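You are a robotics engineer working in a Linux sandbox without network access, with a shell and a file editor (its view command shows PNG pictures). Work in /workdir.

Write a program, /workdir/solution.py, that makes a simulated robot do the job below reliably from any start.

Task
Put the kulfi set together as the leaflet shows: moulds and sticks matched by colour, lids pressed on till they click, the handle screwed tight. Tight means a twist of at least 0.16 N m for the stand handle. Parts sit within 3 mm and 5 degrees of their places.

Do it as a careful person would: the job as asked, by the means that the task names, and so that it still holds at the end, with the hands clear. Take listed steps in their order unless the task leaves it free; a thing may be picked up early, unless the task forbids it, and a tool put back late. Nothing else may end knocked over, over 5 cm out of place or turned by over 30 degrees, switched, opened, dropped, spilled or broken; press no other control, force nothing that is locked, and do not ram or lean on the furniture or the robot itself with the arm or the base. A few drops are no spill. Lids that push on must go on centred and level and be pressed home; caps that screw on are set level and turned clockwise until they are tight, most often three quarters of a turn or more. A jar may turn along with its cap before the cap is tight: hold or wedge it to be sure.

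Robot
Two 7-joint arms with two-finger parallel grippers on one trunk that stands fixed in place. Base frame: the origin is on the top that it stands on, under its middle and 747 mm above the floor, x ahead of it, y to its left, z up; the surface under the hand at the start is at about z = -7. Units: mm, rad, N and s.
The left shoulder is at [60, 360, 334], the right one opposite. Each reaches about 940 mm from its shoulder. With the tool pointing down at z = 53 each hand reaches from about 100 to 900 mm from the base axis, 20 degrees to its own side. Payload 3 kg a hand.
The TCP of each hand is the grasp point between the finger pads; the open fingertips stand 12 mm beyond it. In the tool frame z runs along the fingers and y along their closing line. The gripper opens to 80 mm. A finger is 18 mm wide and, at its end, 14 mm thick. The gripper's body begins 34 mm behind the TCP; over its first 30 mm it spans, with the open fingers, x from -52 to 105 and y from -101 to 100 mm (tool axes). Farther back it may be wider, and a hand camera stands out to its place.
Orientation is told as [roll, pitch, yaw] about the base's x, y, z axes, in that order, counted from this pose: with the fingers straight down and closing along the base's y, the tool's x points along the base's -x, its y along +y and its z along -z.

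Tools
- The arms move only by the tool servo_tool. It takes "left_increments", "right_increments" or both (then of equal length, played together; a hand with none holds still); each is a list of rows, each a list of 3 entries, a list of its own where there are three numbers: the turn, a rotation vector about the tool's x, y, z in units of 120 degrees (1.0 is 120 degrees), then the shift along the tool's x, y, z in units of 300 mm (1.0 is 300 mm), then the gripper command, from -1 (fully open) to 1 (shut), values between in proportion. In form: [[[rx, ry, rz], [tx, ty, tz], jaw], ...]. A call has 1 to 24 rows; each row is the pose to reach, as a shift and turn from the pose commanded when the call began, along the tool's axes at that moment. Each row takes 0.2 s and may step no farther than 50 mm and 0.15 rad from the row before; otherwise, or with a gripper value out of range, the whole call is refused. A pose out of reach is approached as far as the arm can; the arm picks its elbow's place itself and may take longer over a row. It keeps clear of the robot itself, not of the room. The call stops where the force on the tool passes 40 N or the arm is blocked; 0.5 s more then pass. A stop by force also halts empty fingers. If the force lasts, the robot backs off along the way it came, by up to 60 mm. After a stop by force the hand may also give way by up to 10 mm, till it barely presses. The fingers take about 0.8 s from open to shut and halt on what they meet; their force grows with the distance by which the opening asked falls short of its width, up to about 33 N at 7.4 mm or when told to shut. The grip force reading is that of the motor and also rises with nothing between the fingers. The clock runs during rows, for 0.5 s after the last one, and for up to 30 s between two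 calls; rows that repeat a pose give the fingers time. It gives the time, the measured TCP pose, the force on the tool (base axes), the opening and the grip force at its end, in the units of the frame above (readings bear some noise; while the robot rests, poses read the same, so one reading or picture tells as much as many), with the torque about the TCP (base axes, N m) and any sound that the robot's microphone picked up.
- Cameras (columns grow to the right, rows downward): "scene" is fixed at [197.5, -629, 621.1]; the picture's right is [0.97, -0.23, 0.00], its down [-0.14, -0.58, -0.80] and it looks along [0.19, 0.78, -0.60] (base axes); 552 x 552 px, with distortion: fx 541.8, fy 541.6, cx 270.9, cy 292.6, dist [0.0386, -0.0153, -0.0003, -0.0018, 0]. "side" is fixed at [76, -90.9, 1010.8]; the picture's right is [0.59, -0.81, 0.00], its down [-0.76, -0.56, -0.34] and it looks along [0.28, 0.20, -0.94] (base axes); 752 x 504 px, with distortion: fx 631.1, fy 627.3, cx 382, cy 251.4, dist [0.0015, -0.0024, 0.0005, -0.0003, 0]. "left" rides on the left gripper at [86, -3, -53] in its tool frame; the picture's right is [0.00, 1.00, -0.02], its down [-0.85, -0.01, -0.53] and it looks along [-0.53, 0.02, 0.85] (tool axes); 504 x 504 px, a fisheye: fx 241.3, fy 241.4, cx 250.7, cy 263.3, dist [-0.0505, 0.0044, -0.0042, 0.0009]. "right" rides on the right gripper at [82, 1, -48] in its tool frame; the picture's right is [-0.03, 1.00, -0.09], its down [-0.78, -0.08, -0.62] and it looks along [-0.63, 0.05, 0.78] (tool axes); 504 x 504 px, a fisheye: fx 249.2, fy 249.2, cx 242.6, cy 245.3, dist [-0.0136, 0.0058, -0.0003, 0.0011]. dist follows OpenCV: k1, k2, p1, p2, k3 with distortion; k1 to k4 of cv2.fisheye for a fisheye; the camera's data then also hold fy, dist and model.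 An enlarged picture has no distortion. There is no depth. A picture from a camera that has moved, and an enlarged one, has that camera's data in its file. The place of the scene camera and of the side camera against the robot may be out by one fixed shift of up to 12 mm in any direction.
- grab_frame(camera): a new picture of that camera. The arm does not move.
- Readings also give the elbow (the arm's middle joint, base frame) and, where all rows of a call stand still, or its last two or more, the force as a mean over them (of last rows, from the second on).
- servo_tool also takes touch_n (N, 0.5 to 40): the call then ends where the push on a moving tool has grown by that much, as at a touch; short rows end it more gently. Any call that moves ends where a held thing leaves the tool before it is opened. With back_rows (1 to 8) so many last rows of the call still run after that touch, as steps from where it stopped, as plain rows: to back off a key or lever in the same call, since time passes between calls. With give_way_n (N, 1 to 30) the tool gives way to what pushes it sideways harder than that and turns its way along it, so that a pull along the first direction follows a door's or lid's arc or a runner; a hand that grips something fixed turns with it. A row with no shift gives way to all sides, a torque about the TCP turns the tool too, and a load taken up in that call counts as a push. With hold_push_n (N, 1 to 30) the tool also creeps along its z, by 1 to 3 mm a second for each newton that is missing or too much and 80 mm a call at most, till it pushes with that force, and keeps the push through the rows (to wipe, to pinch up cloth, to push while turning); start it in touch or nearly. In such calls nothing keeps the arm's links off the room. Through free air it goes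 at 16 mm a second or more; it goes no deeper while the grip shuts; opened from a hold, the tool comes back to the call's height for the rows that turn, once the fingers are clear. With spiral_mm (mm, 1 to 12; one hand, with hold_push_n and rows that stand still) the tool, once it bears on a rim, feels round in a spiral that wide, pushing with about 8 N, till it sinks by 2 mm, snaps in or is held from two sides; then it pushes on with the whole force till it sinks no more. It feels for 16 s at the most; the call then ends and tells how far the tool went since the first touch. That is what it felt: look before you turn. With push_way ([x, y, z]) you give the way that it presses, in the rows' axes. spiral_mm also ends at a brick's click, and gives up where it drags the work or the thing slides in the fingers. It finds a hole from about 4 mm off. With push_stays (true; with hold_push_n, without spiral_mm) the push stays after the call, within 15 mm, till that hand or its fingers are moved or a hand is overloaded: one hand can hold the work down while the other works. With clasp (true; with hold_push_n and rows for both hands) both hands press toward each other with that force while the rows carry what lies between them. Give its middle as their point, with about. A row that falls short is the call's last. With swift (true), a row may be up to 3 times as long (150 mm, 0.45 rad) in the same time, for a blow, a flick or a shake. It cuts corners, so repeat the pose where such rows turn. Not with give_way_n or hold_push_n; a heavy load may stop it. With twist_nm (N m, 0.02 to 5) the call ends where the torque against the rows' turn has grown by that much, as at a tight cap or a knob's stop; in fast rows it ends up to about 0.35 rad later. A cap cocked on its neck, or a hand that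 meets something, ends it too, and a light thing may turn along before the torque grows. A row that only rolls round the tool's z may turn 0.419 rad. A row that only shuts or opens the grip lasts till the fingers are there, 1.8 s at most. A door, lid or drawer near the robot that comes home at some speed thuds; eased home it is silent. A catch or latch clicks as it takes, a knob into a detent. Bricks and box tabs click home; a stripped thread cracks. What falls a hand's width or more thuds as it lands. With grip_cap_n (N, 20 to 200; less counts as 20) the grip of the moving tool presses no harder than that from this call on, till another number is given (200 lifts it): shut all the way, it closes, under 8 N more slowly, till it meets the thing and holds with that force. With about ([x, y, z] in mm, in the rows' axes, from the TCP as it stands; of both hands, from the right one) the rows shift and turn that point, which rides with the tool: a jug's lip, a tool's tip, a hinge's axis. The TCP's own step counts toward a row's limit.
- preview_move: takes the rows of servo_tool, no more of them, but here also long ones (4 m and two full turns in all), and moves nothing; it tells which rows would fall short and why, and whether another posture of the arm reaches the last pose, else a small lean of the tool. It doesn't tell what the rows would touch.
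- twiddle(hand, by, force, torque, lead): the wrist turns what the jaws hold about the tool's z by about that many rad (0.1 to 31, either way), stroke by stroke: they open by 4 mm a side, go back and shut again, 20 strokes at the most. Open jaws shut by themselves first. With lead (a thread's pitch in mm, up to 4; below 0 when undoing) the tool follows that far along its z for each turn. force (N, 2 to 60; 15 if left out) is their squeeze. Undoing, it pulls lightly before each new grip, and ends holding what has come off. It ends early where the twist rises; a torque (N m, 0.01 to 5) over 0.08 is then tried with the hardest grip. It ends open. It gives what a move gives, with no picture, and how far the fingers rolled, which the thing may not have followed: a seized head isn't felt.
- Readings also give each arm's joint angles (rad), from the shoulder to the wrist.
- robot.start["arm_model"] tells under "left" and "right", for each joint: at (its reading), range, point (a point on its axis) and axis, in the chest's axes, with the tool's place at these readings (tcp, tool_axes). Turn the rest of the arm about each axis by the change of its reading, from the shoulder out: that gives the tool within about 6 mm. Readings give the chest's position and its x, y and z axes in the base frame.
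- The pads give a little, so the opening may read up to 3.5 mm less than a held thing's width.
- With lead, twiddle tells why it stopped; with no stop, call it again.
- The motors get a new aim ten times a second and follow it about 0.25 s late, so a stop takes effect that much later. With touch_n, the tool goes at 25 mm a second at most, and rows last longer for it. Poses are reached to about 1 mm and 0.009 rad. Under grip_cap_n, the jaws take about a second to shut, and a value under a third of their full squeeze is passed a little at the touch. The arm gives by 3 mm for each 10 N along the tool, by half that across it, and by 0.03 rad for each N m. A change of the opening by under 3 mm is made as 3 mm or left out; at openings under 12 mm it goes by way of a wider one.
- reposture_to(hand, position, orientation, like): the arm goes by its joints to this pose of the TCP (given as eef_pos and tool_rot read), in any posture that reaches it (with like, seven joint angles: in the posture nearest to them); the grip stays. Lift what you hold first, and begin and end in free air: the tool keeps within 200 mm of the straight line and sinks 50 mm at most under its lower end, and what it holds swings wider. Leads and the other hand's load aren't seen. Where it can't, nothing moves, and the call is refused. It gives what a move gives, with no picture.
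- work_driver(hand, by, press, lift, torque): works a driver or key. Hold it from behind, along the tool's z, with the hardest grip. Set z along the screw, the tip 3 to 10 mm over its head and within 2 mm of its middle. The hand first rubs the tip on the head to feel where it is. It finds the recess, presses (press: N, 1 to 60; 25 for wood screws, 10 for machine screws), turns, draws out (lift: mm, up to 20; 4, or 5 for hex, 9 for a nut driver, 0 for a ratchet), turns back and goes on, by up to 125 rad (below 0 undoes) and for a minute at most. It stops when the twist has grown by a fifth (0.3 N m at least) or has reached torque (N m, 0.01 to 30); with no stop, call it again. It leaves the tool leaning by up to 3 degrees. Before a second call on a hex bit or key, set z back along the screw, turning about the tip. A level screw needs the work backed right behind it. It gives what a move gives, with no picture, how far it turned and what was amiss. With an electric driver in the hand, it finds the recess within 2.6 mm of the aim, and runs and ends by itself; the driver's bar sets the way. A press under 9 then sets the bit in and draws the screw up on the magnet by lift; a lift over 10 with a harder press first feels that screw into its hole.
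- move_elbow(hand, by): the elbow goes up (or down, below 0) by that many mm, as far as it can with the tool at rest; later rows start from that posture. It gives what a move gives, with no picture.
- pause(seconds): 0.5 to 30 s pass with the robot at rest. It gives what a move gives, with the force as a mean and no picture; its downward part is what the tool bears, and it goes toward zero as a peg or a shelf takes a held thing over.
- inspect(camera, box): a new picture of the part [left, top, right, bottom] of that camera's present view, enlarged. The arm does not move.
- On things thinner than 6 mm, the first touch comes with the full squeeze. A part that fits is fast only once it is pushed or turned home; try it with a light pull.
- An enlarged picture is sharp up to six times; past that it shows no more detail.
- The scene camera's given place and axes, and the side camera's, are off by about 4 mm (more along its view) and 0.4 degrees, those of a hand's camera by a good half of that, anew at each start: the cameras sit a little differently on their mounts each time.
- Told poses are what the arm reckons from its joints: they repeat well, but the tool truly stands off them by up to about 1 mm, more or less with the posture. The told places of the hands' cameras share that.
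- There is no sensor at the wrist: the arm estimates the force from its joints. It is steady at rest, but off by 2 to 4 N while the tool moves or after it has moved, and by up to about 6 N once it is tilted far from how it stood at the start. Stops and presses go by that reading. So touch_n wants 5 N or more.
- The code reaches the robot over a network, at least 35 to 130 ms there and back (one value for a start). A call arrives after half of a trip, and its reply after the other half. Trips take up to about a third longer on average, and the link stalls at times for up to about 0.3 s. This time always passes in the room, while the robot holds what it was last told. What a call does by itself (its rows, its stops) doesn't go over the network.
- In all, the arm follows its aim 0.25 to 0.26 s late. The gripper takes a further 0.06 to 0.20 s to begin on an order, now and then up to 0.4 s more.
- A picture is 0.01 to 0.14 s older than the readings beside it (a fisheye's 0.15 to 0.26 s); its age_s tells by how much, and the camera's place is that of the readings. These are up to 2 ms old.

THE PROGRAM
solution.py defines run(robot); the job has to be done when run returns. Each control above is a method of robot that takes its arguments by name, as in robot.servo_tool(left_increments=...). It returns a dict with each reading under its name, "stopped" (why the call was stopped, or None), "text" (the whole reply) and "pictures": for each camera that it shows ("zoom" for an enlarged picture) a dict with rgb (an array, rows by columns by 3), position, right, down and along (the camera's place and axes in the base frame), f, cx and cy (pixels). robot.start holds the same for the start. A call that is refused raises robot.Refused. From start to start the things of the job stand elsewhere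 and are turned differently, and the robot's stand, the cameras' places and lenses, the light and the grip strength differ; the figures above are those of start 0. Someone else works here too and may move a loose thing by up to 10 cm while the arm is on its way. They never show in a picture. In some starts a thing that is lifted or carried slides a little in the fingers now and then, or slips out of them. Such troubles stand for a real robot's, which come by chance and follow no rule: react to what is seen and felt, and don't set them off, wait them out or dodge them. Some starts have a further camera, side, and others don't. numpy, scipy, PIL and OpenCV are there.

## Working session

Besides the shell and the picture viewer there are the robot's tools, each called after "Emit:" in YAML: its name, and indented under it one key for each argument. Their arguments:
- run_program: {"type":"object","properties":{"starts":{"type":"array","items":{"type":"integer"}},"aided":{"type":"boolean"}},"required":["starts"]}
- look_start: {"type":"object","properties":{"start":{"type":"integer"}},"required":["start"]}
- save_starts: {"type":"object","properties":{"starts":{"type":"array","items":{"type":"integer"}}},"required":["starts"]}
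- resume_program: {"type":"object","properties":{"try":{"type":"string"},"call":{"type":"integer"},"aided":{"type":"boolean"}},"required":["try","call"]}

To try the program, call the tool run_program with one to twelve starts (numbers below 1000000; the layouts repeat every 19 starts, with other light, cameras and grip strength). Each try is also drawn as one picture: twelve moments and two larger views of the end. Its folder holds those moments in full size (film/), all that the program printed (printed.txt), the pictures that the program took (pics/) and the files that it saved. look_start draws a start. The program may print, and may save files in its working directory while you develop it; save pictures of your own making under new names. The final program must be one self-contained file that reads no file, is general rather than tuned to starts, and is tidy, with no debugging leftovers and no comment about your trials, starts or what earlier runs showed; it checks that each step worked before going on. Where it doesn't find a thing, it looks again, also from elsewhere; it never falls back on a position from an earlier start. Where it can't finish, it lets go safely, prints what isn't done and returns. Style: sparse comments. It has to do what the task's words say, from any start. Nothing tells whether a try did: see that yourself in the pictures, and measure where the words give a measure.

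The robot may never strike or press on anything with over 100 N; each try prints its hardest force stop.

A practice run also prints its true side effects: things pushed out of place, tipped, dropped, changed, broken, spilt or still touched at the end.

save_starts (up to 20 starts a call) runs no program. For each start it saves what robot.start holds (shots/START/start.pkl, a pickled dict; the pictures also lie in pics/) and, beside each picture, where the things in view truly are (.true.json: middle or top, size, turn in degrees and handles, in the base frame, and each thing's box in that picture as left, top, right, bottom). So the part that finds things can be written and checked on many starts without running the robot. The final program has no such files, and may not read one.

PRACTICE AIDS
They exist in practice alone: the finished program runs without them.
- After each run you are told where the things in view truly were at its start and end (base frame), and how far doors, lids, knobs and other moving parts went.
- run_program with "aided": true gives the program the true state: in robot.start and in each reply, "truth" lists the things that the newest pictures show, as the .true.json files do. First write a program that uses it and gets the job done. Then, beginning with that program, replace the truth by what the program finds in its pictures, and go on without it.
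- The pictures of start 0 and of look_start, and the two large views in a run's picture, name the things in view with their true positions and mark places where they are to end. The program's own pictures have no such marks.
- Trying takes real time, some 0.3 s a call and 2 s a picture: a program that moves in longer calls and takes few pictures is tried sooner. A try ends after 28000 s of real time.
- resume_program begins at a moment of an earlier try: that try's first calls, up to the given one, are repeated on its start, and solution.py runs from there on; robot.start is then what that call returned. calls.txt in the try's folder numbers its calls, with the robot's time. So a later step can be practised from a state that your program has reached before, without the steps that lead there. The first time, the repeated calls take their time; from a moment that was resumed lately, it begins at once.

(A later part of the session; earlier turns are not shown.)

View /workdir/my/a.png

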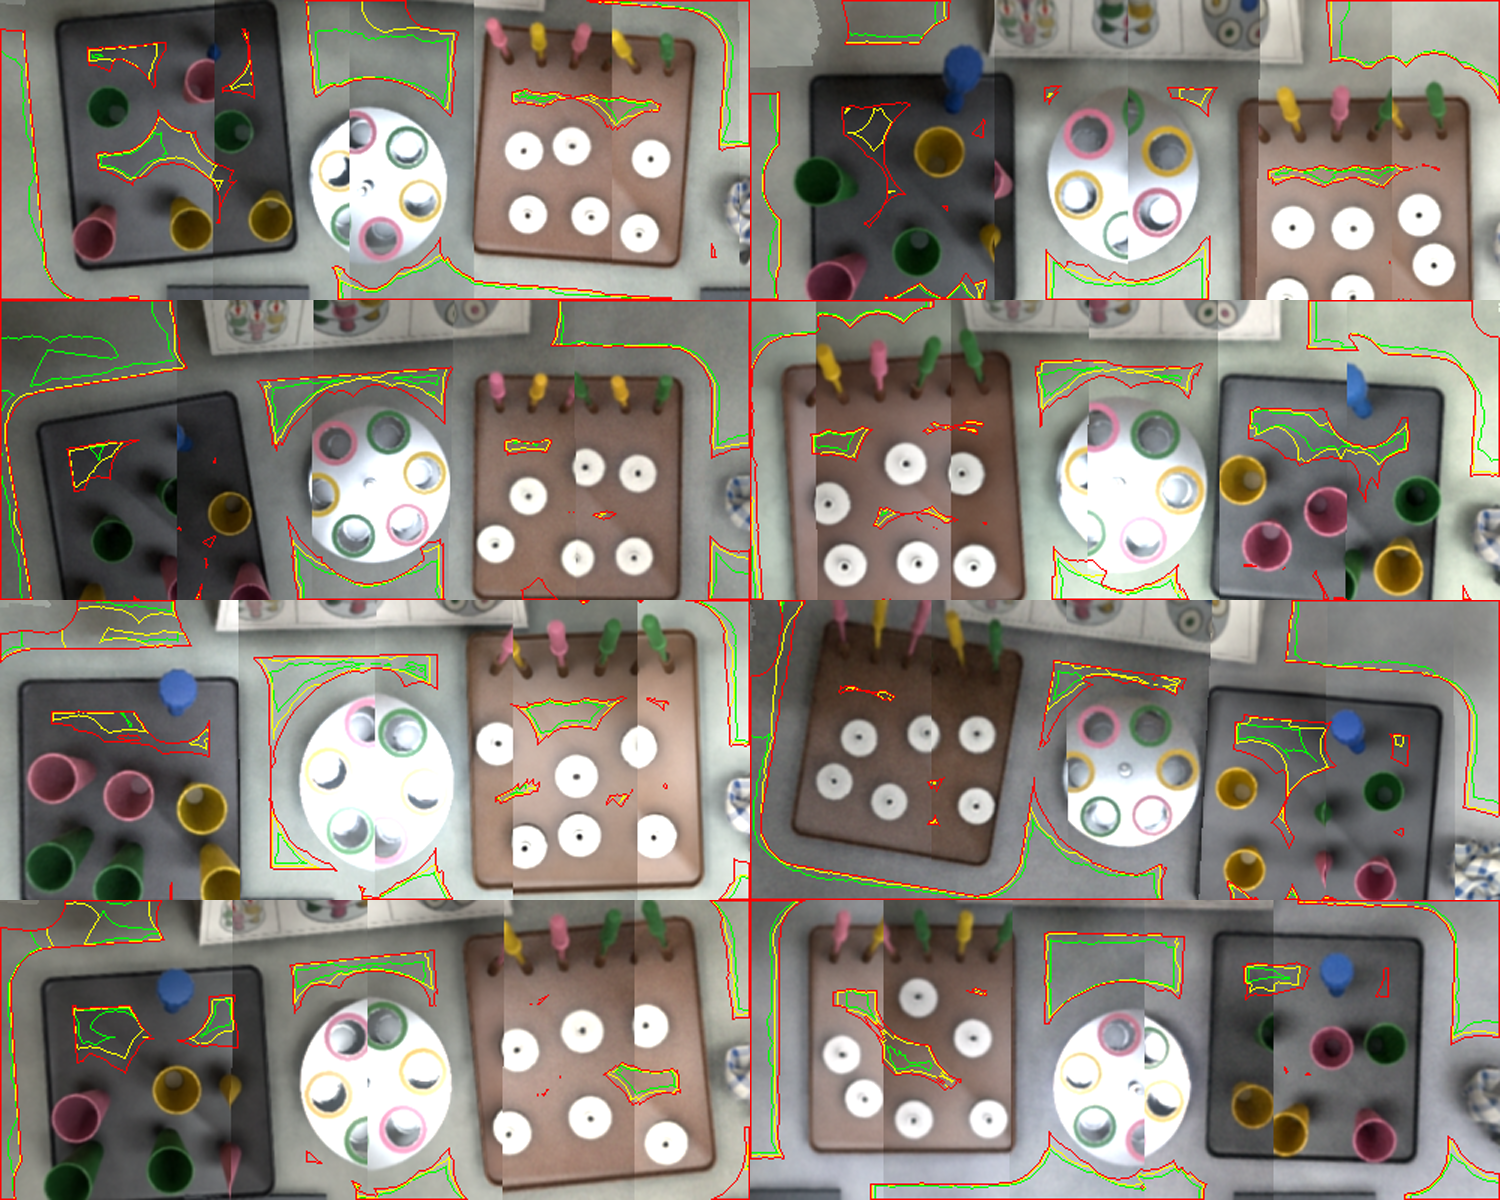

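```bash
cd /workdir && ls dev && tail -18 dev/b_vision.py && sed -n 20,46p dev/c_arm.py
```

```text
a_geom.py
b_vision.py
c_arm.py
kin.py
lib0.py
rect.py
sheet.py
t1.py
t2.py
t3.py
t4.py
t5.py
t6.py
t7.py
            found.append((values.max(), self.model.at(best[:3] - self.middle * axes(best), axes(best))))
            scores[np.linalg.norm(tries[:, :3] - best[:3], axis=1) < max(self.radii.max(), 14)] = 0
        return found


def roughness(views, grid):
    """For each point of a 2 mm grid on the table, the strongest edge near it in the view that shows the fewest."""
    disc = cv2.getStructuringElement(cv2.MORPH_ELLIPSE, (35, 35))
    least = np.full(grid.shape[:2], np.inf)
    for view in views:
        pixels = view.project(grid)
        ground = cv2.GaussianBlur(np.log(sample(view.rgb, pixels) + 25), (0, 0), 1)
        edge = np.hypot(*np.gradient(ground, axis=(0, 1))).max(2)
        edge[(sample(view.free, pixels) < 1) | (unit(view.position - grid)[..., 2] < 0.7)] = 1
        least = np.minimum(least, cv2.dilate(edge, disc))
    return least


        return rotation @ self.tcp + shift, rotation @ self.tool, np.stack(points, 1), np.stack(lines, 1)

    def inverse(self, places, axes):
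        """Joint angles for the poses, and the ease of each: below 0 is out of reach, 1 is far from all limits."""
        centring = np.array([0, 0, 40, 0, 10, 0])
        aim = places - 200 * axes[:, :, 2] - self.shoulder
        joints = np.tile([0, 0.1, 0, 2.2, 0, 0.9, (self.low[6] + self.high[6]) / 2], (len(places), 1))
        joints[:, 0] = self.lines[0, 2] * np.arctan2(aim[:, 1], aim[:, 0])
        for _ in range(14):
            place, tool, points, lines = self.forward(joints)
            miss = np.c_[places - place, 200 * (axes - tool)[:, :, 2]]
            slopes = np.dstack([np.cross(lines, place[:, None] - points),
                                200 * np.cross(lines, tool[:, None, :, 2])])[:, :6]
            pull = slopes @ miss[..., None] - (centring * joints[:, :6])[..., None]
            step = np.linalg.solve(slopes @ slopes.swapaxes(1, 2) + np.diag(centring + 5), pull)[..., 0]
            joints[:, :6] += step / np.maximum(np.abs(step).max(1, keepdims=True) / 0.4, 1)
        rest = tool.swapaxes(1, 2) @ axes
        joints[:, 6] += np.arctan2(rest[:, 1, 0], rest[:, 0, 0]) * np.sign(self.lines[6] @ self.tool[:, 2])
        wrist = np.linalg.norm((points[:, 5] - self.shoulder)[:, :2], axis=1)
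        spare = np.minimum(joints - self.low, self.high - joints)
        ease = np.min([(wrist - 222) / 40, (670 - wrist) / 50, (joints[:, 5] + 0.2) / 0.3,
                       (0.7 - np.abs(joints[:, 2])) / 0.3, (1.4 - np.abs(joints[:, 4])) / 0.5,
                       (spare[:, [0, 1, 6]].min(1) - 0.3) / 0.4], axis=0)
        return joints, np.where(np.linalg.norm(miss, axis=1) < 1, np.minimum(ease, 1), -1)


def box_points(low, high, spacing):
```

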